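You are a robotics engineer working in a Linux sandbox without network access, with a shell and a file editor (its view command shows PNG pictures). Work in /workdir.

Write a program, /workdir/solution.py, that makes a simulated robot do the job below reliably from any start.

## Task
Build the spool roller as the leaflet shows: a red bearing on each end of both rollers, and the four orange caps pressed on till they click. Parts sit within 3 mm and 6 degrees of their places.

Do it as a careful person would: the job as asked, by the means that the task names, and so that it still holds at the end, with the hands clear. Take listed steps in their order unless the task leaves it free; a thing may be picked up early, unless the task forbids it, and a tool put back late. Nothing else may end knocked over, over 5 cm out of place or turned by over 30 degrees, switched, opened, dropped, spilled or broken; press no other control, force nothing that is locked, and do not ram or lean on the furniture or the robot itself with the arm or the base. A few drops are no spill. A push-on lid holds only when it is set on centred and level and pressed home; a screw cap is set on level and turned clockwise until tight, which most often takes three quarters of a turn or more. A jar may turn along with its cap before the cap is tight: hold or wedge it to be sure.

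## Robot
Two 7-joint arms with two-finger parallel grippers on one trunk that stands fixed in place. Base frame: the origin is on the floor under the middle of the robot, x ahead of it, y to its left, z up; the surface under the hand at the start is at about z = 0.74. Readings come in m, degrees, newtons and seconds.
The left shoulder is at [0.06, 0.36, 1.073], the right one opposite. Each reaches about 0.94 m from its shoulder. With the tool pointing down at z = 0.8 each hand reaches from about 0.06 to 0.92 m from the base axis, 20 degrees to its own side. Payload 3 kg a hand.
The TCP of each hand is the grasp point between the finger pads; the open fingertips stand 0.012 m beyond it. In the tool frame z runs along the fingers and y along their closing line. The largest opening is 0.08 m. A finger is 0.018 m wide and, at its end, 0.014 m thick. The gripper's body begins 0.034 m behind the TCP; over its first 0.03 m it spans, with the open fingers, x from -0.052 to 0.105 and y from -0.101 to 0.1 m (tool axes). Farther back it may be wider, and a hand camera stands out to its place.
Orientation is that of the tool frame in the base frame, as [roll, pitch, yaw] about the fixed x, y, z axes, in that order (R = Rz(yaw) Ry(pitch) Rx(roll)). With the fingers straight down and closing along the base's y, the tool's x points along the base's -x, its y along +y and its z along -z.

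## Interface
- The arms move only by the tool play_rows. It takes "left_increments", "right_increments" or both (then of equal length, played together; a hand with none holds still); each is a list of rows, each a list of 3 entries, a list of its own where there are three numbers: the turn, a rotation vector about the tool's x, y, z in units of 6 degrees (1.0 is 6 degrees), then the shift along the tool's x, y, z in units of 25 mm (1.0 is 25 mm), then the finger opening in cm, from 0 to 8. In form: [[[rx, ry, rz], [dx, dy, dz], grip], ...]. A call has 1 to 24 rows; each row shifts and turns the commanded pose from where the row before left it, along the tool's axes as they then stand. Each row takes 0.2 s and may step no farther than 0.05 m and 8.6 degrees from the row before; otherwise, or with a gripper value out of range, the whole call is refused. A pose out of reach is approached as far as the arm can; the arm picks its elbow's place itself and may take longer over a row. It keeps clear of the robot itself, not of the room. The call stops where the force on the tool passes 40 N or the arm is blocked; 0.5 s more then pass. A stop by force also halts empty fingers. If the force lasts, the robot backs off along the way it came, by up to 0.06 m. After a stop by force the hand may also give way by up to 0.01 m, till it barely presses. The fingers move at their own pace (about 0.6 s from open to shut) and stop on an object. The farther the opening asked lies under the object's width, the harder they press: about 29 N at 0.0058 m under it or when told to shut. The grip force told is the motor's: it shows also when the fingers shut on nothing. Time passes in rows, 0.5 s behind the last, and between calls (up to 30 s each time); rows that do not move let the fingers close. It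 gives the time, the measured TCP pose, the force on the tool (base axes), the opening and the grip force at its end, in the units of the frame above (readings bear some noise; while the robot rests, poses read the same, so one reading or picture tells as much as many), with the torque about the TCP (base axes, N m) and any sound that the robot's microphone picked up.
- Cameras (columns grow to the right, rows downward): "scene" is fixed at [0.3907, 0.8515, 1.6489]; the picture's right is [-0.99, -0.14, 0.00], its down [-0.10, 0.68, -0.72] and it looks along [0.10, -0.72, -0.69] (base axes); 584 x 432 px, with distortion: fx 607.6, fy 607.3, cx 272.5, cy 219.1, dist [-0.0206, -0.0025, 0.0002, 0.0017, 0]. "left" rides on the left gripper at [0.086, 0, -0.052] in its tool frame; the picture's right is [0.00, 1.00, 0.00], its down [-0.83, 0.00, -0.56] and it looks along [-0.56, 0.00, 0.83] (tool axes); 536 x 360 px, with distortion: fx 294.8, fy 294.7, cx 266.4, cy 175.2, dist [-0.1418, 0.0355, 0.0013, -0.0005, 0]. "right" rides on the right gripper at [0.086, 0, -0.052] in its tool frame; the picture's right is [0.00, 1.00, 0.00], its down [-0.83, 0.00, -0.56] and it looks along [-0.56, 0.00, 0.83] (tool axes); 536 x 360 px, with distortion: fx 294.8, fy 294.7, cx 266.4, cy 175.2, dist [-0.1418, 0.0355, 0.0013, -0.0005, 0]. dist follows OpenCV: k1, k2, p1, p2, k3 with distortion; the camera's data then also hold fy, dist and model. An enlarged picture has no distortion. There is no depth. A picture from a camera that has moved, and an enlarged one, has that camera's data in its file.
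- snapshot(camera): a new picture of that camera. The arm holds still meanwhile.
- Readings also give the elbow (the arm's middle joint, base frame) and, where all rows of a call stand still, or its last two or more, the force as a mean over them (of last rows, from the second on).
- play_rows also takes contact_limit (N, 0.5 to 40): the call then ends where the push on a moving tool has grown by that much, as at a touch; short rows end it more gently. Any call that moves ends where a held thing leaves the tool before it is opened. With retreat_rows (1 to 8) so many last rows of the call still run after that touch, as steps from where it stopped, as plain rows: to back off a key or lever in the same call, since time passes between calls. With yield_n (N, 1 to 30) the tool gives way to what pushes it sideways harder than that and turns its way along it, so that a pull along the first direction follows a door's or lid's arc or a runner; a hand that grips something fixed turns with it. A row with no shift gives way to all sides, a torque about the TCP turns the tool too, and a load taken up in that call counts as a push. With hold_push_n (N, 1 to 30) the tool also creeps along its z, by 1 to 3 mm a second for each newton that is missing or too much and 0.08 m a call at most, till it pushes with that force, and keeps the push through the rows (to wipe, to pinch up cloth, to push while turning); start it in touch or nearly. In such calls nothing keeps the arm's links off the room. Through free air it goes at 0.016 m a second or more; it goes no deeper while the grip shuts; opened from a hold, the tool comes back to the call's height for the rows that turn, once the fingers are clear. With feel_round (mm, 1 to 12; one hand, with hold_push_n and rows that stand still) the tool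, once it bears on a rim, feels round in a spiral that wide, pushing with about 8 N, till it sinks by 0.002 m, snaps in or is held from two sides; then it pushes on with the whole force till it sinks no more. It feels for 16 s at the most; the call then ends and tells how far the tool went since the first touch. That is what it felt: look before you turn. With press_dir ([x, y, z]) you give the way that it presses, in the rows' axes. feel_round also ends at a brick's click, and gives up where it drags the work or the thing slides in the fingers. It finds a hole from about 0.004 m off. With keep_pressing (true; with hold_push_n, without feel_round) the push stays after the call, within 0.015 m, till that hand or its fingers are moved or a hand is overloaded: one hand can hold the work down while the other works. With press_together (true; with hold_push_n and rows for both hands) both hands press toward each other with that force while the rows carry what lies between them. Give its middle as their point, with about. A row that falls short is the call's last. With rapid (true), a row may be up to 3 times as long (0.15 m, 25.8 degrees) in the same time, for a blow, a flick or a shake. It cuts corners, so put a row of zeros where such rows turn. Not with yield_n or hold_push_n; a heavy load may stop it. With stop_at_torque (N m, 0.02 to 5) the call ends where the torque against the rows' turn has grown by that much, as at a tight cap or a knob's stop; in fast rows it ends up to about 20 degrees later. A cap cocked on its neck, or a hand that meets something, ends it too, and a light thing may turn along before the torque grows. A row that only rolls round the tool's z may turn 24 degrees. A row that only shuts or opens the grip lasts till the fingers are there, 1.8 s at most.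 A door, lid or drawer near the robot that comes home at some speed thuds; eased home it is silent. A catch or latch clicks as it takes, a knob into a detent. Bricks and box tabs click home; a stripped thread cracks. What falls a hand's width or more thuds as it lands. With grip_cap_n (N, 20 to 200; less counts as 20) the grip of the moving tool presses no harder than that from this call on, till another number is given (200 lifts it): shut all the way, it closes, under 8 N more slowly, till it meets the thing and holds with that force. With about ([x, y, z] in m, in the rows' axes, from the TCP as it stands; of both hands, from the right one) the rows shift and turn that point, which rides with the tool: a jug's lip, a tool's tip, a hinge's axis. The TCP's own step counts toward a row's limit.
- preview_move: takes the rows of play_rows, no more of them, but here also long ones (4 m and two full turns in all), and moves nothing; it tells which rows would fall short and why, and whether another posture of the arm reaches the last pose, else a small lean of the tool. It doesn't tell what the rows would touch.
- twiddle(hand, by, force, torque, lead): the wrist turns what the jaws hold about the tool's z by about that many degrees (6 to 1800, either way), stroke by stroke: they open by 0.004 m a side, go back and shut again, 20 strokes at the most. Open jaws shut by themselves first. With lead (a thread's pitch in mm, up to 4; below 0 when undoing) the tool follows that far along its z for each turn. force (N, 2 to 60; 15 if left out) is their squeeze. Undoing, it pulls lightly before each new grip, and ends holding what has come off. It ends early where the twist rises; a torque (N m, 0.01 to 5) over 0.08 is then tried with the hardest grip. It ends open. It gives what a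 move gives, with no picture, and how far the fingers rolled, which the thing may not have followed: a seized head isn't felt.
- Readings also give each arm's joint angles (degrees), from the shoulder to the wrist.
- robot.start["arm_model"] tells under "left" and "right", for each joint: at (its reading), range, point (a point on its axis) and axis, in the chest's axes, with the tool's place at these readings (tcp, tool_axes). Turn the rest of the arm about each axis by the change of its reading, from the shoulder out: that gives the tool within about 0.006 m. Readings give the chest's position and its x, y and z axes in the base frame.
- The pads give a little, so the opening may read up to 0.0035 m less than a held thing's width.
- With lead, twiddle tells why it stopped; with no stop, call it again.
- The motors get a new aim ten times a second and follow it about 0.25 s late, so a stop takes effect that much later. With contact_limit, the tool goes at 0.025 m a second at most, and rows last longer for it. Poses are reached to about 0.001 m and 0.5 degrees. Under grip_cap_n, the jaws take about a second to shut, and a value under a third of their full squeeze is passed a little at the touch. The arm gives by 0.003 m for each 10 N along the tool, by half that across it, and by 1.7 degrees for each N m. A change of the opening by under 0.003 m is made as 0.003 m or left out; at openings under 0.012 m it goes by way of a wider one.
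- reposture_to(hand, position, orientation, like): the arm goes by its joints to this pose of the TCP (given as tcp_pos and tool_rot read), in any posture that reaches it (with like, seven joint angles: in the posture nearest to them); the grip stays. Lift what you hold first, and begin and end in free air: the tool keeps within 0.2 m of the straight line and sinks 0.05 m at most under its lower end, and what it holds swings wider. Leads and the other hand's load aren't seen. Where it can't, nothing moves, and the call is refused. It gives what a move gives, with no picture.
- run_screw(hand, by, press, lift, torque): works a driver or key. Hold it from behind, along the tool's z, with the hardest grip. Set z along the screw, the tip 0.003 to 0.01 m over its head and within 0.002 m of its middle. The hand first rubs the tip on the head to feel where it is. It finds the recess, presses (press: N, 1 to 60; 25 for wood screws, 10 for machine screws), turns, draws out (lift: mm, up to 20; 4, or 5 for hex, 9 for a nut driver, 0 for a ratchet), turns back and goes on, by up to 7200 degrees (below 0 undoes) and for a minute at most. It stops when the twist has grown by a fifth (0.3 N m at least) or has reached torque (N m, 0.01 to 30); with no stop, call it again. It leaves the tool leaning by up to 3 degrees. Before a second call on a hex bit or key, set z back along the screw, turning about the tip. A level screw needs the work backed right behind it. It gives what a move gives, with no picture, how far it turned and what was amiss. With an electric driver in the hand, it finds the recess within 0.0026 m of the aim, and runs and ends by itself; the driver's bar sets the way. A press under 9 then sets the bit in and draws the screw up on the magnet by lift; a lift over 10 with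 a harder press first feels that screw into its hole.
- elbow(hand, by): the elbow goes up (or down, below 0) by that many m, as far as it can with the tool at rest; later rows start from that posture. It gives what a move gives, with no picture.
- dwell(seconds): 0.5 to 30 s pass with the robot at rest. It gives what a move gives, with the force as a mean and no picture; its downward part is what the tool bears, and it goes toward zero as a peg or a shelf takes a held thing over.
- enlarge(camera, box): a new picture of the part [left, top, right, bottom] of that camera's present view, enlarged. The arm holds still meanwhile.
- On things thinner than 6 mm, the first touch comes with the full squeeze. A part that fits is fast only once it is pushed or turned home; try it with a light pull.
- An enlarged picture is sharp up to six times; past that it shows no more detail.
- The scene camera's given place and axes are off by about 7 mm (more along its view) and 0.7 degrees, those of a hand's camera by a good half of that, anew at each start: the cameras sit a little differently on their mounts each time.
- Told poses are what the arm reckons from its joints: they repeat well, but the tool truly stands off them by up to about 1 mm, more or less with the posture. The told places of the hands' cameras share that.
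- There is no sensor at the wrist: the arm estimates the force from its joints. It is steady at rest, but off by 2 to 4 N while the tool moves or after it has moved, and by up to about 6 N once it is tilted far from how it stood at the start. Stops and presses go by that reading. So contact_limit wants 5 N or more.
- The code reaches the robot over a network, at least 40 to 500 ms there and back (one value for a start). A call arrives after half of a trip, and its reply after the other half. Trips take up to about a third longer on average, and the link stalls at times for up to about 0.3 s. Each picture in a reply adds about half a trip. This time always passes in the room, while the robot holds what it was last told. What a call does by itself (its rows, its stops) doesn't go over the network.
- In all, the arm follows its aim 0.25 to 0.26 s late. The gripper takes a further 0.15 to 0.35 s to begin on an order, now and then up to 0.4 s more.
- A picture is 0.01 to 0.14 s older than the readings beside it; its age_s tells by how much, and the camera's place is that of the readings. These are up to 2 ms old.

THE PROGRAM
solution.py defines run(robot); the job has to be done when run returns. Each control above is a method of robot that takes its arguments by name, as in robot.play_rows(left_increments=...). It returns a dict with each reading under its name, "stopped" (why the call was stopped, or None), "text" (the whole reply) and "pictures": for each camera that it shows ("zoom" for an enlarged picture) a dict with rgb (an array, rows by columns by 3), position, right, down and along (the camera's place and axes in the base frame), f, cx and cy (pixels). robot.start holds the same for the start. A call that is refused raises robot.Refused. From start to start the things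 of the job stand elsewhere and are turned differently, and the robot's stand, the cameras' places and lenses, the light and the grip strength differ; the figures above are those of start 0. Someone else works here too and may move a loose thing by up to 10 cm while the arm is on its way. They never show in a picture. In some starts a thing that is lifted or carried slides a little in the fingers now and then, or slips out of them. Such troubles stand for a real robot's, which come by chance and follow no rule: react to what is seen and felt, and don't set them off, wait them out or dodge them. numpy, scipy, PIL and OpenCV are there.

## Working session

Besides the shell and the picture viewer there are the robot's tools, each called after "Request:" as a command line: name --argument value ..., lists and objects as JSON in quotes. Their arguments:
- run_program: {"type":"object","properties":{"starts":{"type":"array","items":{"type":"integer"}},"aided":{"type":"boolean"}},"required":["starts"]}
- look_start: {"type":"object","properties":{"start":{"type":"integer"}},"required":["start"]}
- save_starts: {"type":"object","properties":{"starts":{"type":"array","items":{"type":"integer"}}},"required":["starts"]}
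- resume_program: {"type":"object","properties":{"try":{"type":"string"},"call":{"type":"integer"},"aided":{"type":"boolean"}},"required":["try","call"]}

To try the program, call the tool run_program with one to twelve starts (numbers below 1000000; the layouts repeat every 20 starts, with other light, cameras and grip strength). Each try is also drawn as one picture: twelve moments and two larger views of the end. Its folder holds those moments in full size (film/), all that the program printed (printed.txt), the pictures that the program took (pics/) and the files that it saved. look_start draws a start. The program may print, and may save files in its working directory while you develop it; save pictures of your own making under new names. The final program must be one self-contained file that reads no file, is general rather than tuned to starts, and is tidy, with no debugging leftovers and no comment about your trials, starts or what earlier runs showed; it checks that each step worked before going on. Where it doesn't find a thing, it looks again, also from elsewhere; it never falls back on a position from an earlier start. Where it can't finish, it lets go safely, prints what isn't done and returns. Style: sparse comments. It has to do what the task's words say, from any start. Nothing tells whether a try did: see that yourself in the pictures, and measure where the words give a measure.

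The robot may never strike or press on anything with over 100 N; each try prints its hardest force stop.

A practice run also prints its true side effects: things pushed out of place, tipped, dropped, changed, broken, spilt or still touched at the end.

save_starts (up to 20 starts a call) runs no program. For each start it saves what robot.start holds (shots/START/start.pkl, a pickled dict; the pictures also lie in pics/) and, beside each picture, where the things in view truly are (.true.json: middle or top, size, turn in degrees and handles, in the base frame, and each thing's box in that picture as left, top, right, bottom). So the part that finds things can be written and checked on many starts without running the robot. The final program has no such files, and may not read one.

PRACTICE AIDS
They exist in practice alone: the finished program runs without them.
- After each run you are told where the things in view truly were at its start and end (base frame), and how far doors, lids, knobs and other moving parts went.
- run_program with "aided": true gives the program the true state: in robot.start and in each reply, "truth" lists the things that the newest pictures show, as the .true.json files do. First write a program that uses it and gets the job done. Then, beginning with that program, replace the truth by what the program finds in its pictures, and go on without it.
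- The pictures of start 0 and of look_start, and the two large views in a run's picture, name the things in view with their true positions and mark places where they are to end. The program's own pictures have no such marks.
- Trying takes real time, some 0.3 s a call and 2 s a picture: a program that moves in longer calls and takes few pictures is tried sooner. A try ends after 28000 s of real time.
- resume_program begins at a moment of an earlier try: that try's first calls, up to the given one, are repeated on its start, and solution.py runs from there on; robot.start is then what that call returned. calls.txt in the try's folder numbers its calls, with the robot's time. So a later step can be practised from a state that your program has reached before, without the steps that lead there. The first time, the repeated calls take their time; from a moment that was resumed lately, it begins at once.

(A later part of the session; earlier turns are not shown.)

Request:
run_program --starts '[0,1,2,3,6,7,9,12,14,16,18,19]' --aided true

```text
start 0: the program ran to its end; ended at 42 s after 28 calls; force stops 0; side effects: none; picture: runs/010_start0/film.png
truly, at the start (base frame, m): white roller middle [0.66, 0.125, 0.771], turned -178.0 degrees; white roller middle [0.66, -0.285, 0.771], turned -178.0 degrees; red ball bearing middle [0.585, 0.07, 0.765], turned -180.0 degrees; red ball bearing middle [0.585, 0.15, 0.765], turned -180.0 degrees; red ball bearing middle [0.585, -0.23, 0.765], turned -180.0 degrees; red ball bearing middle [0.585, -0.31, 0.765], turned -180.0 degrees; orange bearing cap middle [0.452, 0.064, 0.757], turned -158.0 degrees; orange bearing cap middle [0.489, 0.222, 0.758], turned 58.0 degrees; orange bearing cap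 middle [0.537, -0.241, 0.758], turned 161.0 degrees; orange bearing cap middle [0.486, -0.316, 0.758], turned -37.0 degrees; black roller frame middle [0.58, -0.08, 0.769], turned -90.0 degrees; spool roller kit board middle [0.58, -0.08, 0.753], turned -90.0 degrees
truly, at the end (base frame, m): white roller middle [0.66, 0.125, 0.771], turned -178.0 degrees; white roller middle [0.66, -0.285, 0.771], turned -178.0 degrees; red ball bearing middle [0.585, 0.07, 0.765], turned -180.0 degrees; red ball bearing middle [0.585, 0.15, 0.765], turned -180.0 degrees; red ball bearing middle [0.585, -0.23, 0.765], turned -180.0 degrees; red ball bearing middle [0.585, -0.31, 0.765], turned -180.0 degrees; orange bearing cap middle [0.452, 0.064, 0.757], turned -158.0 degrees; orange bearing cap middle [0.489, 0.222, 0.758], turned 58.0 degrees; orange bearing cap middle [0.537, -0.241, 0.758], turned 161.0 degrees; orange bearing cap middle [0.486, -0.316, 0.758], turned -37.0 degrees; blue cloth middle [0.764, 0.365, 0.763], its own corners [[0.687, 0.388, 0.741], [0.694, 0.276, 0.747], [0.841, 0.399, 0.741], [0.748, 0.426, 0.758]], 21% lying open

start 1: the program ran to its end; ended at 46 s after 28 calls; force stops 0; side effects: none; picture: runs/010_start1/film.png
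truly, at the start (base frame, m): white roller middle [0.51, 0.075, 0.771], turned -178.0 degrees; white roller middle [0.51, -0.335, 0.771], turned -178.0 degrees; red ball bearing middle [0.435, 0.02, 0.765], turned 180.0 degrees; red ball bearing middle [0.435, 0.1, 0.765], turned 180.0 degrees; red ball bearing middle [0.435, -0.28, 0.765], turned 180.0 degrees; red ball bearing middle [0.435, -0.36, 0.765], turned 180.0 degrees; orange bearing cap middle [0.296, -0.131, 0.753], turned 179.0 degrees; orange bearing cap middle [0.417, 0.176, 0.758], turned 96.0 degrees; orange bearing cap middle [0.334, -0.289, 0.758], turned -88.0 degrees; orange bearing cap middle [0.31, -0.349, 0.758], turned 170.0 degrees; leaflet middle [0.716, -0.126, 0.873], turned -95.0 degrees; blue cloth middle [0.614, 0.315, 0.763], its own corners [[0.537, 0.339, 0.741], [0.544, 0.226, 0.747], [0.691, 0.349, 0.741], [0.598, 0.377, 0.758]], 21% lying open; black roller frame middle [0.43, -0.13, 0.769], turned -90.0 degrees; spool roller kit board middle [0.43, -0.13, 0.753], turned -90.0 degrees
truly, at the end (base frame, m): white roller middle [0.51, 0.075, 0.771], turned -178.0 degrees; white roller middle [0.51, -0.335, 0.771], turned -178.0 degrees; red ball bearing middle [0.435, 0.02, 0.765], turned 180.0 degrees; red ball bearing middle [0.435, 0.1, 0.765], turned 180.0 degrees; red ball bearing middle [0.435, -0.28, 0.765], turned 180.0 degrees; red ball bearing middle [0.435, -0.36, 0.765], turned 180.0 degrees; orange bearing cap middle [0.296, -0.131, 0.753], turned 179.0 degrees; orange bearing cap middle [0.417, 0.176, 0.758], turned 96.0 degrees; orange bearing cap middle [0.334, -0.289, 0.758], turned -88.0 degrees; orange bearing cap middle [0.31, -0.349, 0.758], turned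 170.0 degrees; blue cloth middle [0.614, 0.315, 0.763], its own corners [[0.537, 0.339, 0.741], [0.544, 0.226, 0.747], [0.691, 0.349, 0.741], [0.598, 0.377, 0.758]], 21% lying open; black roller frame middle [0.43, -0.13, 0.769], turned -90.0 degrees; spool roller kit board middle [0.43, -0.13, 0.753], turned -90.0 degrees

start 2: the program ran to its end; ended at 42 s after 28 calls; force stops 0; side effects: none; picture: runs/010_start2/film.png
truly, at the start (base frame, m): white roller middle [0.56, 0.175, 0.771], turned -178.0 degrees; white roller middle [0.56, -0.235, 0.771], turned -178.0 degrees; red ball bearing middle [0.485, 0.12, 0.765], turned -180.0 degrees; red ball bearing middle [0.485, 0.2, 0.765], turned -180.0 degrees; red ball bearing middle [0.485, -0.18, 0.765], turned -180.0 degrees; red ball bearing middle [0.485, -0.26, 0.765], turned -180.0 degrees; orange bearing cap middle [0.342, 0.084, 0.754], turned 180.0 degrees; orange bearing cap middle [0.355, 0.226, 0.758], turned -146.0 degrees; orange bearing cap middle [0.366, -0.189, 0.758], turned 179.0 degrees; orange bearing cap middle [0.333, -0.336, 0.753], turned 178.0 degrees; leaflet middle [0.766, -0.143, 0.873], turned -102.0 degrees; black roller frame middle [0.48, -0.03, 0.769], turned -90.0 degrees; spool roller kit board middle [0.48, -0.03, 0.753], turned -90.0 degrees; blue cloth middle [0.664, 0.415, 0.763], its own corners [[0.587, 0.439, 0.741], [0.594, 0.326, 0.747], [0.741, 0.449, 0.741], [0.648, 0.477, 0.758]], 21% lying open
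truly, at the end (base frame, m): white roller middle [0.56, 0.175, 0.771], turned -178.0 degrees; white roller middle [0.56, -0.235, 0.771], turned -178.0 degrees; red ball bearing middle [0.485, 0.12, 0.765], turned -180.0 degrees; red ball bearing middle [0.485, 0.2, 0.765], turned -180.0 degrees; red ball bearing middle [0.485, -0.18, 0.765], turned -180.0 degrees; red ball bearing middle [0.485, -0.26, 0.765], turned -180.0 degrees; orange bearing cap middle [0.342, 0.084, 0.754], turned 180.0 degrees; orange bearing cap middle [0.355, 0.226, 0.758], turned -146.0 degrees; orange bearing cap middle [0.366, -0.189, 0.758], turned 179.0 degrees; orange bearing cap middle [0.333, -0.336, 0.753], turned 178.0 degrees; blue cloth middle [0.664, 0.415, 0.763], its own corners [[0.587, 0.439, 0.741], [0.594, 0.326, 0.747], [0.741, 0.449, 0.741], [0.648, 0.477, 0.758]], 21% lying open

start 3: the program ran to its end; ended at 52 s after 28 calls; force stops 0; side effects: none; picture: runs/010_start3/film.png
truly, at the start (base frame, m): white roller middle [0.51, 0.125, 0.771], turned -177.0 degrees; white roller middle [0.51, -0.285, 0.771], turned -177.0 degrees; red ball bearing middle [0.435, 0.07, 0.765], turned -179.0 degrees; red ball bearing middle [0.435, 0.15, 0.765], turned -179.0 degrees; red ball bearing middle [0.435, -0.23, 0.765], turned -179.0 degrees; red ball bearing middle [0.435, -0.31, 0.765], turned -179.0 degrees; orange bearing cap middle [0.309, 0.083, 0.758], turned 171.0 degrees; orange bearing cap middle [0.435, 0.181, 0.758], turned 82.0 degrees; orange bearing cap middle [0.28, -0.239, 0.752], turned 142.0 degrees; orange bearing cap middle [0.324, -0.314, 0.758], turned 121.0 degrees; leaflet middle [0.722, 0.007, 0.873],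 turned -82.0 degrees; blue cloth middle [0.614, 0.365, 0.763], its own corners [[0.537, 0.389, 0.741], [0.544, 0.276, 0.747], [0.691, 0.399, 0.741], [0.598, 0.427, 0.758]], 21% lying open; black roller frame middle [0.43, -0.08, 0.769], turned -90.0 degrees; spool roller kit board middle [0.43, -0.08, 0.753], turned -90.0 degrees
truly, at the end (base frame, m): white roller middle [0.51, 0.125, 0.771], turned -177.0 degrees; white roller middle [0.51, -0.285, 0.771], turned -177.0 degrees; red ball bearing middle [0.435, 0.07, 0.765], turned -179.0 degrees; red ball bearing middle [0.435, 0.15, 0.765], turned -179.0 degrees; red ball bearing middle [0.435, -0.23, 0.765], turned -179.0 degrees; red ball bearing middle [0.435, -0.31, 0.765], turned -179.0 degrees; orange bearing cap middle [0.309, 0.083, 0.758], turned 171.0 degrees; orange bearing cap middle [0.435, 0.181, 0.758], turned 82.0 degrees; orange bearing cap middle [0.28, -0.239, 0.752], turned 142.0 degrees; orange bearing cap middle [0.324, -0.314, 0.758], turned 121.0 degrees; blue cloth middle [0.614, 0.365, 0.763], its own corners [[0.537, 0.389, 0.741], [0.544, 0.276, 0.747], [0.691, 0.399, 0.741], [0.598, 0.427, 0.758]], 21% lying open

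start 6: the program ran to its end; ended at 44 s after 28 calls; force stops 0; side effects: none; picture: runs/010_start6/film.png
truly, at the start (base frame, m): white roller middle [0.66, 0.175, 0.771], turned -179.0 degrees; white roller middle [0.66, -0.235, 0.771], turned -179.0 degrees; red ball bearing middle [0.585, 0.12, 0.765], turned 179.0 degrees; red ball bearing middle [0.585, 0.2, 0.765], turned 179.0 degrees; red ball bearing middle [0.585, -0.18, 0.765], turned 179.0 degrees; red ball bearing middle [0.585, -0.26, 0.765], turned 179.0 degrees; orange bearing cap middle [0.462, 0.074, 0.758], turned 129.0 degrees; orange bearing cap middle [0.444, 0.264, 0.755], turned -180.0 degrees; orange bearing cap middle [0.5, -0.195, 0.758], turned 176.0 degrees; orange bearing cap middle [0.623, -0.276, 0.758], turned 177.0 degrees; black roller frame middle [0.58, -0.03, 0.769], turned -90.0 degrees; spool roller kit board middle [0.58, -0.03, 0.753], turned -90.0 degrees; leaflet middle [0.88, -0.067, 0.873], turned -93.0 degrees; blue cloth middle [0.764, 0.415, 0.763], its own corners [[0.687, 0.439, 0.741], [0.694, 0.326, 0.747], [0.841, 0.449, 0.741], [0.748, 0.477, 0.758]], 21% lying open
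truly, at the end (base frame, m): white roller middle [0.66, 0.175, 0.771], turned -179.0 degrees; white roller middle [0.66, -0.235, 0.771], turned -179.0 degrees; red ball bearing middle [0.585, 0.12, 0.765], turned 179.0 degrees; red ball bearing middle [0.585, 0.2, 0.765], turned 179.0 degrees; red ball bearing middle [0.585, -0.18, 0.765], turned 179.0 degrees; red ball bearing middle [0.585, -0.26, 0.765], turned 179.0 degrees; orange bearing cap middle [0.462, 0.074, 0.758], turned 129.0 degrees; orange bearing cap middle [0.444, 0.264, 0.755], turned -180.0 degrees; orange bearing cap middle [0.5, -0.195, 0.758], turned 176.0 degrees; orange bearing cap middle [0.623, -0.276, 0.758], turned 177.0 degrees; blue cloth middle [0.764, 0.415, 0.763], its own corners [[0.687, 0.439, 0.741], [0.694, 0.326, 0.747], [0.841, 0.449, 0.741], [0.748, 0.477, 0.758]], 21% lying open

start 7: the program ran to its end; ended at 37 s after 28 calls; force stops 0; side effects: none; picture: runs/010_start7/film.png
truly, at the start (base frame, m): white roller middle [0.56, 0.075, 0.771], turned -179.0 degrees; white roller middle [0.56, -0.335, 0.771], turned -179.0 degrees; red ball bearing middle [0.485, 0.02, 0.765], turned 179.0 degrees; red ball bearing middle [0.485, 0.1, 0.765], turned 179.0 degrees; red ball bearing middle [0.485, -0.28, 0.765], turned 179.0 degrees; red ball bearing middle [0.485, -0.36, 0.765], turned 179.0 degrees; orange bearing cap middle [0.387, 0.019, 0.758], turned -164.0 degrees; orange bearing cap middle [0.318, 0.188, 0.746], turned 174.0 degrees; orange bearing cap middle [0.422, -0.294, 0.758], turned -52.0 degrees; orange bearing cap middle [0.441, -0.393, 0.758], turned 107.0 degrees; black roller frame middle [0.48, -0.13, 0.769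], turned -90.0 degrees; spool roller kit board middle [0.48, -0.13, 0.753], turned -90.0 degrees; leaflet middle [0.766, -0.18, 0.873], turned -80.0 degrees; blue cloth middle [0.664, 0.315, 0.763], its own corners [[0.587, 0.339, 0.741], [0.594, 0.226, 0.747], [0.741, 0.349, 0.741], [0.648, 0.377, 0.758]], 21% lying open
truly, at the end (base frame, m): white roller middle [0.56, 0.075, 0.771], turned -179.0 degrees; white roller middle [0.56, -0.335, 0.771], turned -179.0 degrees; red ball bearing middle [0.485, 0.02, 0.765], turned 179.0 degrees; red ball bearing middle [0.485, 0.1, 0.765], turned 179.0 degrees; red ball bearing middle [0.485, -0.28, 0.765], turned 179.0 degrees; red ball bearing middle [0.485, -0.36, 0.765], turned 179.0 degrees; orange bearing cap middle [0.387, 0.019, 0.758], turned -164.0 degrees; orange bearing cap middle [0.318, 0.188, 0.746], turned 174.0 degrees; orange bearing cap middle [0.422, -0.294, 0.758], turned -52.0 degrees; orange bearing cap middle [0.441, -0.393, 0.758], turned 107.0 degrees; blue cloth middle [0.664, 0.315, 0.763], its own corners [[0.587, 0.339, 0.741], [0.594, 0.226, 0.747], [0.741, 0.349, 0.741], [0.648, 0.377, 0.758]], 21% lying open; black roller frame middle [0.48, -0.13, 0.769], turned -90.0 degrees; spool roller kit board middle [0.48, -0.13, 0.753], turned -90.0 degrees

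start 9: the program ran to its end; ended at 39 s after 28 calls; force stops 0; side effects: none; picture: runs/010_start9/film.png
truly, at the start (base frame, m): white roller middle [0.56, 0.175, 0.771], turned -179.0 degrees; white roller middle [0.56, -0.235, 0.771], turned -179.0 degrees; red ball bearing middle [0.485, 0.12, 0.765], turned 179.0 degrees; red ball bearing middle [0.485, 0.2, 0.765], turned 179.0 degrees; red ball bearing middle [0.485, -0.18, 0.765], turned 179.0 degrees; red ball bearing middle [0.485, -0.26, 0.765], turned 179.0 degrees; orange bearing cap middle [0.367, 0.09, 0.758], turned -119.0 degrees; orange bearing cap middle [0.511, 0.294, 0.757], turned 90.0 degrees; orange bearing cap middle [0.381, -0.183, 0.758], turned -48.0 degrees; orange bearing cap middle [0.496, -0.287, 0.758], turned 91.0 degrees; blue cloth middle [0.664, 0.415, 0.763], its own corners [[0.587, 0.439, 0.741], [0.594, 0.326, 0.747], [0.741, 0.449, 0.741], [0.648, 0.477, 0.758]], 21% lying open; black roller frame middle [0.48, -0.03, 0.769], turned -90.0 degrees; spool roller kit board middle [0.48, -0.03, 0.753], turned -90.0 degrees; leaflet middle [0.767, 0.04, 0.873], turned -97.0 degrees
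truly, at the end (base frame, m): white roller middle [0.56, 0.175, 0.771], turned -179.0 degrees; white roller middle [0.56, -0.235, 0.771], turned -179.0 degrees; red ball bearing middle [0.485, 0.12, 0.765], turned 179.0 degrees; red ball bearing middle [0.485, 0.2, 0.765], turned 179.0 degrees; red ball bearing middle [0.485, -0.18, 0.765], turned 179.0 degrees; red ball bearing middle [0.485, -0.26, 0.765], turned 179.0 degrees; orange bearing cap middle [0.367, 0.09, 0.758], turned -119.0 degrees; orange bearing cap middle [0.511, 0.294, 0.757], turned 90.0 degrees; orange bearing cap middle [0.381, -0.183, 0.758], turned -48.0 degrees; orange bearing cap middle [0.496, -0.287, 0.758], turned 91.0 degrees; blue cloth middle [0.664, 0.415, 0.763], its own corners [[0.587, 0.439, 0.741], [0.594, 0.326, 0.747], [0.741, 0.449, 0.741], [0.648, 0.477, 0.758]], 21% lying open

start 12: the program ran to its end; ended at 56 s after 28 calls; force stops 0; side effects: none; picture: runs/010_start12/film.png
truly, at the start (base frame, m): white roller middle [0.66, 0.125, 0.771], turned -179.0 degrees; white roller middle [0.66, -0.285, 0.771], turned -179.0 degrees; red ball bearing middle [0.585, 0.07, 0.765], turned 179.0 degrees; red ball bearing middle [0.585, 0.15, 0.765], turned 179.0 degrees; red ball bearing middle [0.585, -0.23, 0.765], turned 179.0 degrees; red ball bearing middle [0.585, -0.31, 0.765], turned 179.0 degrees; orange bearing cap middle [0.513, 0.035, 0.758], turned -92.0 degrees; orange bearing cap middle [0.618, 0.243, 0.758], turned 90.0 degrees; orange bearing cap middle [0.51, -0.23, 0.764], turned -90.0 degrees; orange bearing cap middle [0.463, -0.335, 0.758], turned 0.0 degrees; black roller frame middle [0.58, -0.08, 0.769], turned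 -90.0 degrees; spool roller kit board middle [0.58, -0.08, 0.753], turned -90.0 degrees; blue cloth middle [0.764, 0.365, 0.763], its own corners [[0.687, 0.388, 0.741], [0.694, 0.276, 0.747], [0.841, 0.399, 0.741], [0.748, 0.426, 0.758]], 21% lying open; leaflet middle [0.883, -0.065, 0.873], turned -93.0 degrees
truly, at the end (base frame, m): white roller middle [0.66, 0.125, 0.771], turned -179.0 degrees; white roller middle [0.66, -0.285, 0.771], turned -179.0 degrees; red ball bearing middle [0.585, 0.07, 0.765], turned 179.0 degrees; red ball bearing middle [0.585, 0.15, 0.765], turned 179.0 degrees; red ball bearing middle [0.585, -0.23, 0.765], turned 179.0 degrees; red ball bearing middle [0.585, -0.31, 0.765], turned 179.0 degrees; orange bearing cap middle [0.513, 0.035, 0.758], turned -92.0 degrees; orange bearing cap middle [0.618, 0.243, 0.758], turned 90.0 degrees; orange bearing cap middle [0.51, -0.23, 0.764], turned -90.0 degrees; orange bearing cap middle [0.463, -0.335, 0.758], turned 0.0 degrees; blue cloth middle [0.764, 0.365, 0.763], its own corners [[0.687, 0.388, 0.741], [0.694, 0.276, 0.747], [0.841, 0.399, 0.741], [0.748, 0.426, 0.758]], 21% lying open

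start 14: the program ran to its end; ended at 35 s after 28 calls; force stops 0; side effects: none; picture: runs/010_start14/film.png
truly, at the start (base frame, m): white roller middle [0.56, 0.125, 0.771], turned -180.0 degrees; white roller middle [0.56, -0.285, 0.771], turned -179.0 degrees; red ball bearing middle [0.485, 0.07, 0.765], turned 179.0 degrees; red ball bearing middle [0.485, 0.15, 0.765], turned 179.0 degrees; red ball bearing middle [0.485, -0.23, 0.765], turned 179.0 degrees; red ball bearing middle [0.485, -0.31, 0.765], turned 179.0 degrees; orange bearing cap middle [0.347, -0.03, 0.756], turned -180.0 degrees; orange bearing cap middle [0.344, 0.148, 0.755], turned 169.0 degrees; orange bearing cap middle [0.38, -0.238, 0.758], turned -151.0 degrees; orange bearing cap middle [0.48, -0.355, 0.758], turned 151.0 degrees; blue cloth middle [0.664, 0.365, 0.763], its own corners [[0.587, 0.389, 0.741], [0.594, 0.276, 0.747], [0.741, 0.399, 0.741], [0.648, 0.427, 0.758]], 21% lying open; leaflet middle [0.768, -0.042, 0.873], turned -84.0 degrees; black roller frame middle [0.48, -0.08, 0.769], turned -90.0 degrees; spool roller kit board middle [0.48, -0.08, 0.753], turned -90.0 degrees
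truly, at the end (base frame, m): white roller middle [0.56, 0.125, 0.771], turned -180.0 degrees; white roller middle [0.56, -0.285, 0.771], turned -179.0 degrees; red ball bearing middle [0.485, 0.07, 0.765], turned 179.0 degrees; red ball bearing middle [0.485, 0.15, 0.765], turned 179.0 degrees; red ball bearing middle [0.485, -0.23, 0.765], turned 179.0 degrees; red ball bearing middle [0.485, -0.31, 0.765], turned 179.0 degrees; orange bearing cap middle [0.347, -0.03, 0.756], turned -180.0 degrees; orange bearing cap middle [0.344, 0.148, 0.755], turned 169.0 degrees; orange bearing cap middle [0.38, -0.238, 0.758], turned -151.0 degrees; orange bearing cap middle [0.48, -0.355, 0.758], turned 151.0 degrees; blue cloth middle [0.664, 0.365, 0.763], its own corners [[0.587, 0.389, 0.741], [0.594, 0.276, 0.747], [0.741, 0.399, 0.741], [0.648, 0.427, 0.758]], 21% lying open

start 16: the program ran to its end; ended at 45 s after 28 calls; force stops 0; side effects: none; picture: runs/010_start16/film.png
truly, at the start (base frame, m): white roller middle [0.61, 0.125, 0.771], turned -179.0 degrees; white roller middle [0.61, -0.285, 0.771], turned -179.0 degrees; red ball bearing middle [0.535, 0.07, 0.765], turned 179.0 degrees; red ball bearing middle [0.535, 0.15, 0.765], turned 179.0 degrees; red ball bearing middle [0.535, -0.23, 0.765], turned 179.0 degrees; red ball bearing middle [0.535, -0.31, 0.765], turned 179.0 degrees; orange bearing cap middle [0.387, -0.03, 0.752], turned -168.0 degrees; orange bearing cap middle [0.431, 0.278, 0.746], turned 90.0 degrees; orange bearing cap middle [0.386, -0.232, 0.746], turned 16.0 degrees; orange bearing cap middle [0.417, -0.321, 0.758], turned 167.0 degrees; blue cloth middle [0.714, 0.365, 0.763], its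 own corners [[0.637, 0.389, 0.741], [0.644, 0.276, 0.747], [0.791, 0.399, 0.741], [0.698, 0.427, 0.758]], 21% lying open; black roller frame middle [0.53, -0.08, 0.769], turned -90.0 degrees; spool roller kit board middle [0.53, -0.08, 0.753], turned -90.0 degrees; leaflet middle [0.827, -0.192, 0.873], turned -105.0 degrees
truly, at the end (base frame, m): white roller middle [0.61, 0.125, 0.771], turned -179.0 degrees; white roller middle [0.61, -0.285, 0.771], turned -179.0 degrees; red ball bearing middle [0.535, 0.07, 0.765], turned 179.0 degrees; red ball bearing middle [0.535, 0.15, 0.765], turned 179.0 degrees; red ball bearing middle [0.535, -0.23, 0.765], turned 179.0 degrees; red ball bearing middle [0.535, -0.31, 0.765], turned 179.0 degrees; orange bearing cap middle [0.387, -0.03, 0.752], turned -168.0 degrees; orange bearing cap middle [0.431, 0.278, 0.746], turned 90.0 degrees; orange bearing cap middle [0.386, -0.232, 0.746], turned 16.0 degrees; orange bearing cap middle [0.417, -0.321, 0.758], turned 167.0 degrees; blue cloth middle [0.714, 0.365, 0.763], its own corners [[0.637, 0.389, 0.741], [0.644, 0.276, 0.747], [0.791, 0.399, 0.741], [0.698, 0.427, 0.758]], 21% lying open

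start 18: the program ran to its end; ended at 37 s after 28 calls; force stops 0; side effects: none; picture: runs/010_start18/film.png
truly, at the start (base frame, m): white roller middle [0.56, 0.125, 0.771], turned -180.0 degrees; white roller middle [0.56, -0.285, 0.771], turned -180.0 degrees; red ball bearing middle [0.485, 0.07, 0.765], turned 179.0 degrees; red ball bearing middle [0.485, 0.15, 0.765], turned 179.0 degrees; red ball bearing middle [0.485, -0.23, 0.765], turned 179.0 degrees; red ball bearing middle [0.485, -0.31, 0.765], turned 179.0 degrees; orange bearing cap middle [0.51, 0.025, 0.758], turned -88.0 degrees; orange bearing cap middle [0.332, 0.174, 0.752], turned -159.0 degrees; orange bearing cap middle [0.41, -0.23, 0.764], turned -90.0 degrees; orange bearing cap middle [0.441, -0.349, 0.758], turned 67.0 degrees; black roller frame middle [0.48, -0.08, 0.769], turned -90.0 degrees; leaflet middle [0.736, -0.199, 0.873], turned -87.0 degrees; spool roller kit board middle [0.48, -0.08, 0.753], turned -90.0 degrees; blue cloth middle [0.664, 0.365, 0.763], its own corners [[0.587, 0.389, 0.741], [0.594, 0.276, 0.747], [0.741, 0.399, 0.741], [0.648, 0.427, 0.758]], 21% lying open
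truly, at the end (base frame, m): white roller middle [0.56, 0.125, 0.771], turned -180.0 degrees; white roller middle [0.56, -0.285, 0.771], turned -180.0 degrees; red ball bearing middle [0.485, 0.07, 0.765], turned 179.0 degrees; red ball bearing middle [0.485, 0.15, 0.765], turned 179.0 degrees; red ball bearing middle [0.485, -0.23, 0.765], turned 179.0 degrees; red ball bearing middle [0.485, -0.31, 0.765], turned 179.0 degrees; orange bearing cap middle [0.51, 0.025, 0.758], turned -88.0 degrees; orange bearing cap middle [0.332, 0.174, 0.752], turned -159.0 degrees; orange bearing cap middle [0.41, -0.23, 0.764], turned -90.0 degrees; orange bearing cap middle [0.441, -0.349, 0.758], turned 67.0 degrees; blue cloth middle [0.664, 0.365, 0.763], its own corners [[0.587, 0.389, 0.741], [0.594, 0.276, 0.747], [0.741, 0.399, 0.741], [0.648, 0.427, 0.758]], 21% lying open; leaflet middle [0.736, -0.199, 0.873], turned -87.0 degrees

start 19: the program ran to its end; ended at 36 s after 28 calls; force stops 0; side effects: none; picture: runs/010_start19/film.png
truly, at the start (base frame, m): white roller middle [0.51, 0.225, 0.771], turned -179.0 degrees; white roller middle [0.51, -0.185, 0.771], turned -179.0 degrees; red ball bearing middle [0.435, 0.17, 0.765], turned 179.0 degrees; red ball bearing middle [0.435, 0.25, 0.765], turned 179.0 degrees; red ball bearing middle [0.435, -0.13, 0.765], turned 179.0 degrees; red ball bearing middle [0.435, -0.21, 0.765], turned 179.0 degrees; orange bearing cap middle [0.299, 0.111, 0.756], turned 155.0 degrees; orange bearing cap middle [0.402, 0.29, 0.758], turned -82.0 degrees; orange bearing cap middle [0.36, -0.13, 0.764], turned -90.0 degrees; orange bearing cap middle [0.34, -0.257, 0.758], turned -147.0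 degrees; leaflet middle [0.709, -0.071, 0.873], turned -86.0 degrees; black roller frame middle [0.43, 0.02, 0.769], turned -90.0 degrees; spool roller kit board middle [0.43, 0.02, 0.753], turned -90.0 degrees; blue cloth middle [0.614, 0.465, 0.763], its own corners [[0.537, 0.489, 0.741], [0.544, 0.376, 0.747], [0.691, 0.499, 0.741], [0.598, 0.527, 0.758]], 21% lying open
truly, at the end (base frame, m): white roller middle [0.51, 0.225, 0.771], turned -179.0 degrees; white roller middle [0.51, -0.185, 0.771], turned -179.0 degrees; red ball bearing middle [0.435, 0.17, 0.765], turned 179.0 degrees; red ball bearing middle [0.435, 0.25, 0.765], turned 179.0 degrees; red ball bearing middle [0.435, -0.13, 0.765], turned 179.0 degrees; red ball bearing middle [0.435, -0.21, 0.765], turned 179.0 degrees; orange bearing cap middle [0.299, 0.111, 0.756], turned 155.0 degrees; orange bearing cap middle [0.402, 0.29, 0.758], turned -82.0 degrees; orange bearing cap middle [0.36, -0.13, 0.764], turned -90.0 degrees; orange bearing cap middle [0.34, -0.257, 0.758], turned -147.0 degrees; blue cloth middle [0.614, 0.465, 0.763], its own corners [[0.537, 0.489, 0.741], [0.544, 0.376, 0.747], [0.691, 0.499, 0.741], [0.598, 0.527, 0.758]], 21% lying open
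```

```bash
cd /workdir/runs; ls; cat 01*/printed.txt | cut -c1-200 | head -20
```

```text
002_start0
003_start0
004_start0
005_start0
006_start0
007_start0
008_start0
009_start0
010_start0
010_start1
010_start12
010_start14
010_start16
010_start18
010_start19
010_start2
010_start3
010_start6
010_start7
010_start9
```

```bash
cd /workdir; ls; ls dev; cat dev/lib0.py; cat dev/geo.py; cat dev/exp7.py; nproc; free -g; python3 -c "import cv2,scipy,numpy;print(cv2.__version__,scipy.__version__,numpy.__version__)"
```

```text
dev
pics
runs
shots
solution.py
start0
cal0.npy
cal1.npy
cal1.py
cal101.npy
cal2.py
exp1.py
exp2.py
exp3.py
exp4.py
exp5.py
exp6.py
exp7.py
geo.py
lib0.py
mont.py
tri.py
import numpy as np, cv2, pickle, json
from scipy.spatial.transform import Rotation as Rot
np.set_printoptions(precision=4, suppress=True, linewidth=160)
DOWN = np.diag([-1.0, 1.0, -1.0])
def rz(a): return Rot.from_euler('z', a, degrees=True).as_matrix()
def ry(a): return Rot.from_euler('y', a, degrees=True).as_matrix()
def rx(a): return Rot.from_euler('x', a, degrees=True).as_matrix()
CAM_P = np.array([0.086, 0, -0.052])
CAM_R = np.array([[0, 1, 0], [-0.8273, 0, -0.5617], [-0.5617, 0, 0.8273]]).T
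class Arm:
    def __init__(s, robot, name):
        s.robot, s.name = robot, name
        s.grip = 8.0
        s.take(robot.start)
        s.cp, s.cR = s.p.copy(), s.R.copy()
    def take(s, r):
        s.r = r
        n = s.name
        s.p = np.array(r[n + '_tcp_pos'])
        s.R = Rot.from_euler('xyz', r[n + '_tool_rot'], degrees=True).as_matrix()
        s.f = np.array(r[n + '_ft_force']); s.w = r[n + '_grip_width']; s.q = r[n + '_joint angles']
    def rows(s, p, R, step=0.04, turn=8.0, grip=None, p0=None, R0=None):
        p0 = s.cp if p0 is None else p0; R0 = s.cR if R0 is None else R0
        rv = Rot.from_matrix(R0.T @ R).as_rotvec()
        n = int(max(1, np.ceil(np.linalg.norm(p - p0) / step), np.ceil(np.degrees(np.linalg.norm(rv)) / turn)))
        out = []
        for i in range(n):
            Ri = R0 @ Rot.from_rotvec(rv * i / n).as_matrix()
            out.append([list(map(float, np.degrees(rv) / n / 6)), list(map(float, Ri.T @ (p - p0) / n / 0.025)), float(s.grip if grip is None else grip)])
        return out
    def play(s, rows, **kw):
        for i in range(0, len(rows), 24):
            r = s.robot.play_rows(**{s.name + '_increments': rows[i:i + 24]}, **kw)
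            s.take(r)
            if r['stopped']:
                print('STOP', r['stopped']); break
        return r
    def go(s, p, R=None, step=0.04, turn=8.0, **kw):
        p = np.array(p, float); R = s.cR if R is None else R
        r = s.play(s.rows(p, R, step, turn), **kw)
        s.cp, s.cR = (s.p.copy(), s.R.copy()) if r['stopped'] else (p, R)
        ex = {k: v for k, v in r.items() if not k.startswith(('left_', 'right_', 'chest', 'truth', 'pictures', 'text', 'time', 'stopped')) and 'joints allow' not in k}
        ex.pop("stops so far", 0); ex and print(ex)
        print(s.name, 'go', p, 'err', (s.p - p) * 1000, np.degrees(Rot.from_matrix(R.T @ s.R).as_rotvec()), 'f', s.f, 'w', s.w, 't', r['time'])
        return r
    def fine(s, p, R=None):
        p = np.array(p, float); R = s.cR if R is None else R
        s.go(p + [0, 0, 0.006], R)
        for i in range(3):
            s.go(p, R)
            e = s.p - p; s.cp = s.cp + e; s.cR = s.R
            if np.linalg.norm(e) < 0.00035: break
            s.go(p + [0, 0, 0.006], R)
    def jaws(s, g, **kw):
        s.grip = g
        r = s.play([[[0, 0, 0], [0, 0, 0], g]], **kw)
        print(s.name, 'jaws', g, 'w', s.w, r[s.name + '_grip_force'], 'f', s.f, 't', r['time'])
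        return r
    def aim(s, target, d, yaw=0, pitch=0):
        R = rz(yaw) @ ry(pitch) @ DOWN
        return np.array(target) - R @ CAM_R[:, 2] * d - R @ CAM_P, R
def project(pic, P):
    P = np.atleast_2d(P) - pic['position']
    x, y, z = P @ pic['right'], P @ pic['down'], P @ pic['along']
    x, y = x / z, y / z
    if 'dist' in pic:
        k1, k2, p1, p2, k3 = pic['dist']; r2 = x * x + y * y; g = 1 + k1 * r2 + k2 * r2 * r2 + k3 * r2 ** 3
        x, y = x * g + 2 * p1 * x * y + p2 * (r2 + 2 * x * x), y * g + p1 * (r2 + 2 * y * y) + 2 * p2 * x * y
    return np.stack([pic['f'] * x + pic['cx'], pic.get('fy', pic['f']) * y + pic['cy']], 1)
def save(name, pic):
    pickle.dump(pic, open(name + '.pkl', 'wb'))
    cv2.imwrite(name + '.png', pic['rgb'][..., ::-1])

def zoom(robot, arm, name, box):
    r = robot.enlarge(camera=arm.name, box=[int(b) for b in box])
    p = r['pictures']['zoom']; p['tp'], p['tR'], p['w'] = arm.p, arm.R, arm.w
    save(name, p)
    return r
def snap(robot, arm, name):
    r = robot.snapshot(camera=arm.name)
    p = r['pictures'][arm.name]; p['tp'], p['tR'], p['w'] = arm.p, arm.R, arm.w
    save(name, p)
    return r
def cbox(k): return [266 - 268 / k, 175 - 180 / k, 266 + 268 / k, 175 + 180 / k]
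def zoomat(robot, arm, name, P, k):
    pic = dict(robot.start['pictures'].get(arm.name) or {'f': 294.8, 'cx': 266.4, 'cy': 175.2})
    C = arm.R @ CAM_R
    pic.update(position=arm.p + arm.R @ CAM_P, right=C[:, 0], down=C[:, 1], along=C[:, 2])
    u, v = project(pic, np.array(P))[0]
    u = np.clip(u, 268 / k, 536 - 268 / k); v = np.clip(v, 180 / k, 360 - 180 / k)
    return zoom(robot, arm, name, [u - 268 / k, v - 180 / k, u + 268 / k, v + 180 / k])

def truth(r, key):
    print([(t['centre'], t['yaw'], t['tilt']) for t in r.get('truth', []) if key in t['name']])
import numpy as np, cv2, pickle
from scipy.spatial.transform import Rotation as Rot
from scipy.optimize import least_squares
from scipy.ndimage import map_coordinates, gaussian_filter1d
np.set_printoptions(precision=3, suppress=True, linewidth=160)
def load(f): return pickle.load(open(f,'rb'))
def campose(pic, d=np.zeros(6)):
    R = np.stack([pic['right'], pic['down'], pic['along']], 1)
    R = Rot.from_matrix(R).as_matrix()
    return R @ Rot.from_rotvec(np.radians(d[3:])).as_matrix(), pic['position']*1000 + R @ d[:3]
def proj(pic, cam, X):
    Y = (X - cam[1]) @ cam[0]
    return Y[..., :2] / Y[..., 2:] * pic['f'] + [pic['cx'], pic['cy']]
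def ray(pic, cam, uv):
    v = cam[0] @ np.array([(uv[0]-pic['cx'])/pic['f'], (uv[1]-pic['cy'])/pic['f'], 1]); return v/np.linalg.norm(v)
def box(x0,x1,y0,y1,z0,z1): return np.array([[x,y,z] for x in (x0,x1) for y in (y0,y1) for z in (z0,z1)],float)
def outline(pic, cam, parts, hide=(), gap=4):
    P=[proj(pic,cam,v) for v in list(parts)+list(hide)]
    H=[cv2.convexHull(p.astype(np.float32),returnPoints=False)[:,0] for p in P]
    out=[]
    for k in range(len(parts)):
        h=H[k]; c=P[k][h].mean(0)
        for a,b in zip(h,np.roll(h,-1)):
            e=P[k][b]-P[k][a]; L=np.linalg.norm(e)
            if L<6: continue
            n=np.array([e[1],-e[0]])/L
            if n@(P[k][a]-c)<0: n=-n
            for t in np.arange(3,L-2.9,gap)/L:
                out.append((k,a,b,t,*n,*(P[k][a]+t*e)))
    o=np.array(out); ok=np.ones(len(o),bool)
    m=np.zeros(pic['rgb'].shape[:2],np.uint8)
    for p,h in zip(P,H): cv2.fillConvexPoly(m,np.round(p[h]*16).astype(np.int32),1,8,4)
    for d in (2,5):
        q=np.round(o[:,6:8]+d*o[:,4:6]).astype(int)
        ins=(q[:,0]>8)&(q[:,1]>8)&(q[:,0]<m.shape[1]-8)&(q[:,1]<m.shape[0]-8)
        ok&=ins; ok[ins]&=m[q[ins,1],q[ins,0]]==0
    return o[ok]
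def edges(score,o,reach,thr):
    s=np.arange(-reach-2,reach+2.01,0.5)
    tang=np.stack([-o[:,5],o[:,4]],1)
    v=0
    for w in (-1,0,1):
        q=o[:,None,6:8]+s[None,:,None]*o[:,None,4:6]+w*tang[:,None]
        v=v+map_coordinates(score,[q[...,1],q[...,0]],order=1,mode='nearest')/3
    g=-gaussian_filter1d(v,1.6,axis=1,order=1)*2
    i=g[:,4:-4].argmax(1)+4; r=np.arange(len(o))
    a,b,c=g[r,i-1],g[r,i],g[r,i+1]
    off=s[i]+0.5*np.clip(0.5*(a-c)/np.minimum(a-2*b+c,-1e-9),-1,1)
    return off,b>thr
def pts(parts,o):
    V=np.concatenate(parts); st=np.cumsum([0]+[len(p) for p in parts])
    k=st[o[:,0].astype(int)]
    return V[k+o[:,1].astype(int)]*(1-o[:,3:4])+V[k+o[:,2].astype(int)]*o[:,3:4]
def run(robot):
    import pickle
    L, R = Arm(robot, 'left'), Arm(robot, 'right')
    K = np.array([t['centre'] for t in robot.start['truth'] if 'frame' in t['name']][0]); K[2] = 0.752
    k = lambda *a: K + np.array(a) / 1000
    T = {}
    def keep(r):
        for t in r['truth']: T[(t['name'], tuple(t['centre']))] = t
    L.go([0.45, 0.45, 1.05]); R.go([0.45, -0.45, 1.05])
    for A, s in ((L, 1), (R, -1)):
        n = A.name[0]
        A.go(*A.aim(k(-20, s * 170, 0), 0.33, 0, 22))
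        keep(zoom(robot, A, n + 'A', [0, 0, 536, 360]))
        A.go(*A.aim(k(0, 0, 0), 0.22, 0, 5))
        keep(zoom(robot, A, n + 'D', [0, 0, 536, 360]))
        A.go(*A.aim(k(0, 0, 0), 0.22, -s * 90, 5))
        keep(zoom(robot, A, n + 'C', [0, 0, 536, 360]))
        A.go(*A.aim(k(-20, s * 215, 0), 0.29, -s * 90, 0))
        keep(zoom(robot, A, n + 'B', [0, 0, 536, 360]))
        A.go(k(-20, s * 150, 70), rz(-s * 90) @ DOWN)
        keep(zoom(robot, A, n + 'F', [100, 136, 434, 360]))
        A.jaws(2.5)
        keep(zoom(robot, A, n + 'G', [186, 240, 346, 347]))
        A.grip = 8
        A.go([0.45, s * 0.45, 1.05], rz(-s * 45) @ DOWN)
    pickle.dump((K, list(T.values())), open('truth.pkl', 'wb'))
2
               total        used        free      shared  buff/cache   available
Mem:               3           0           3           0           0           3
Swap:              0           0           0
4.12.0 1.16.1 2.3.5
```

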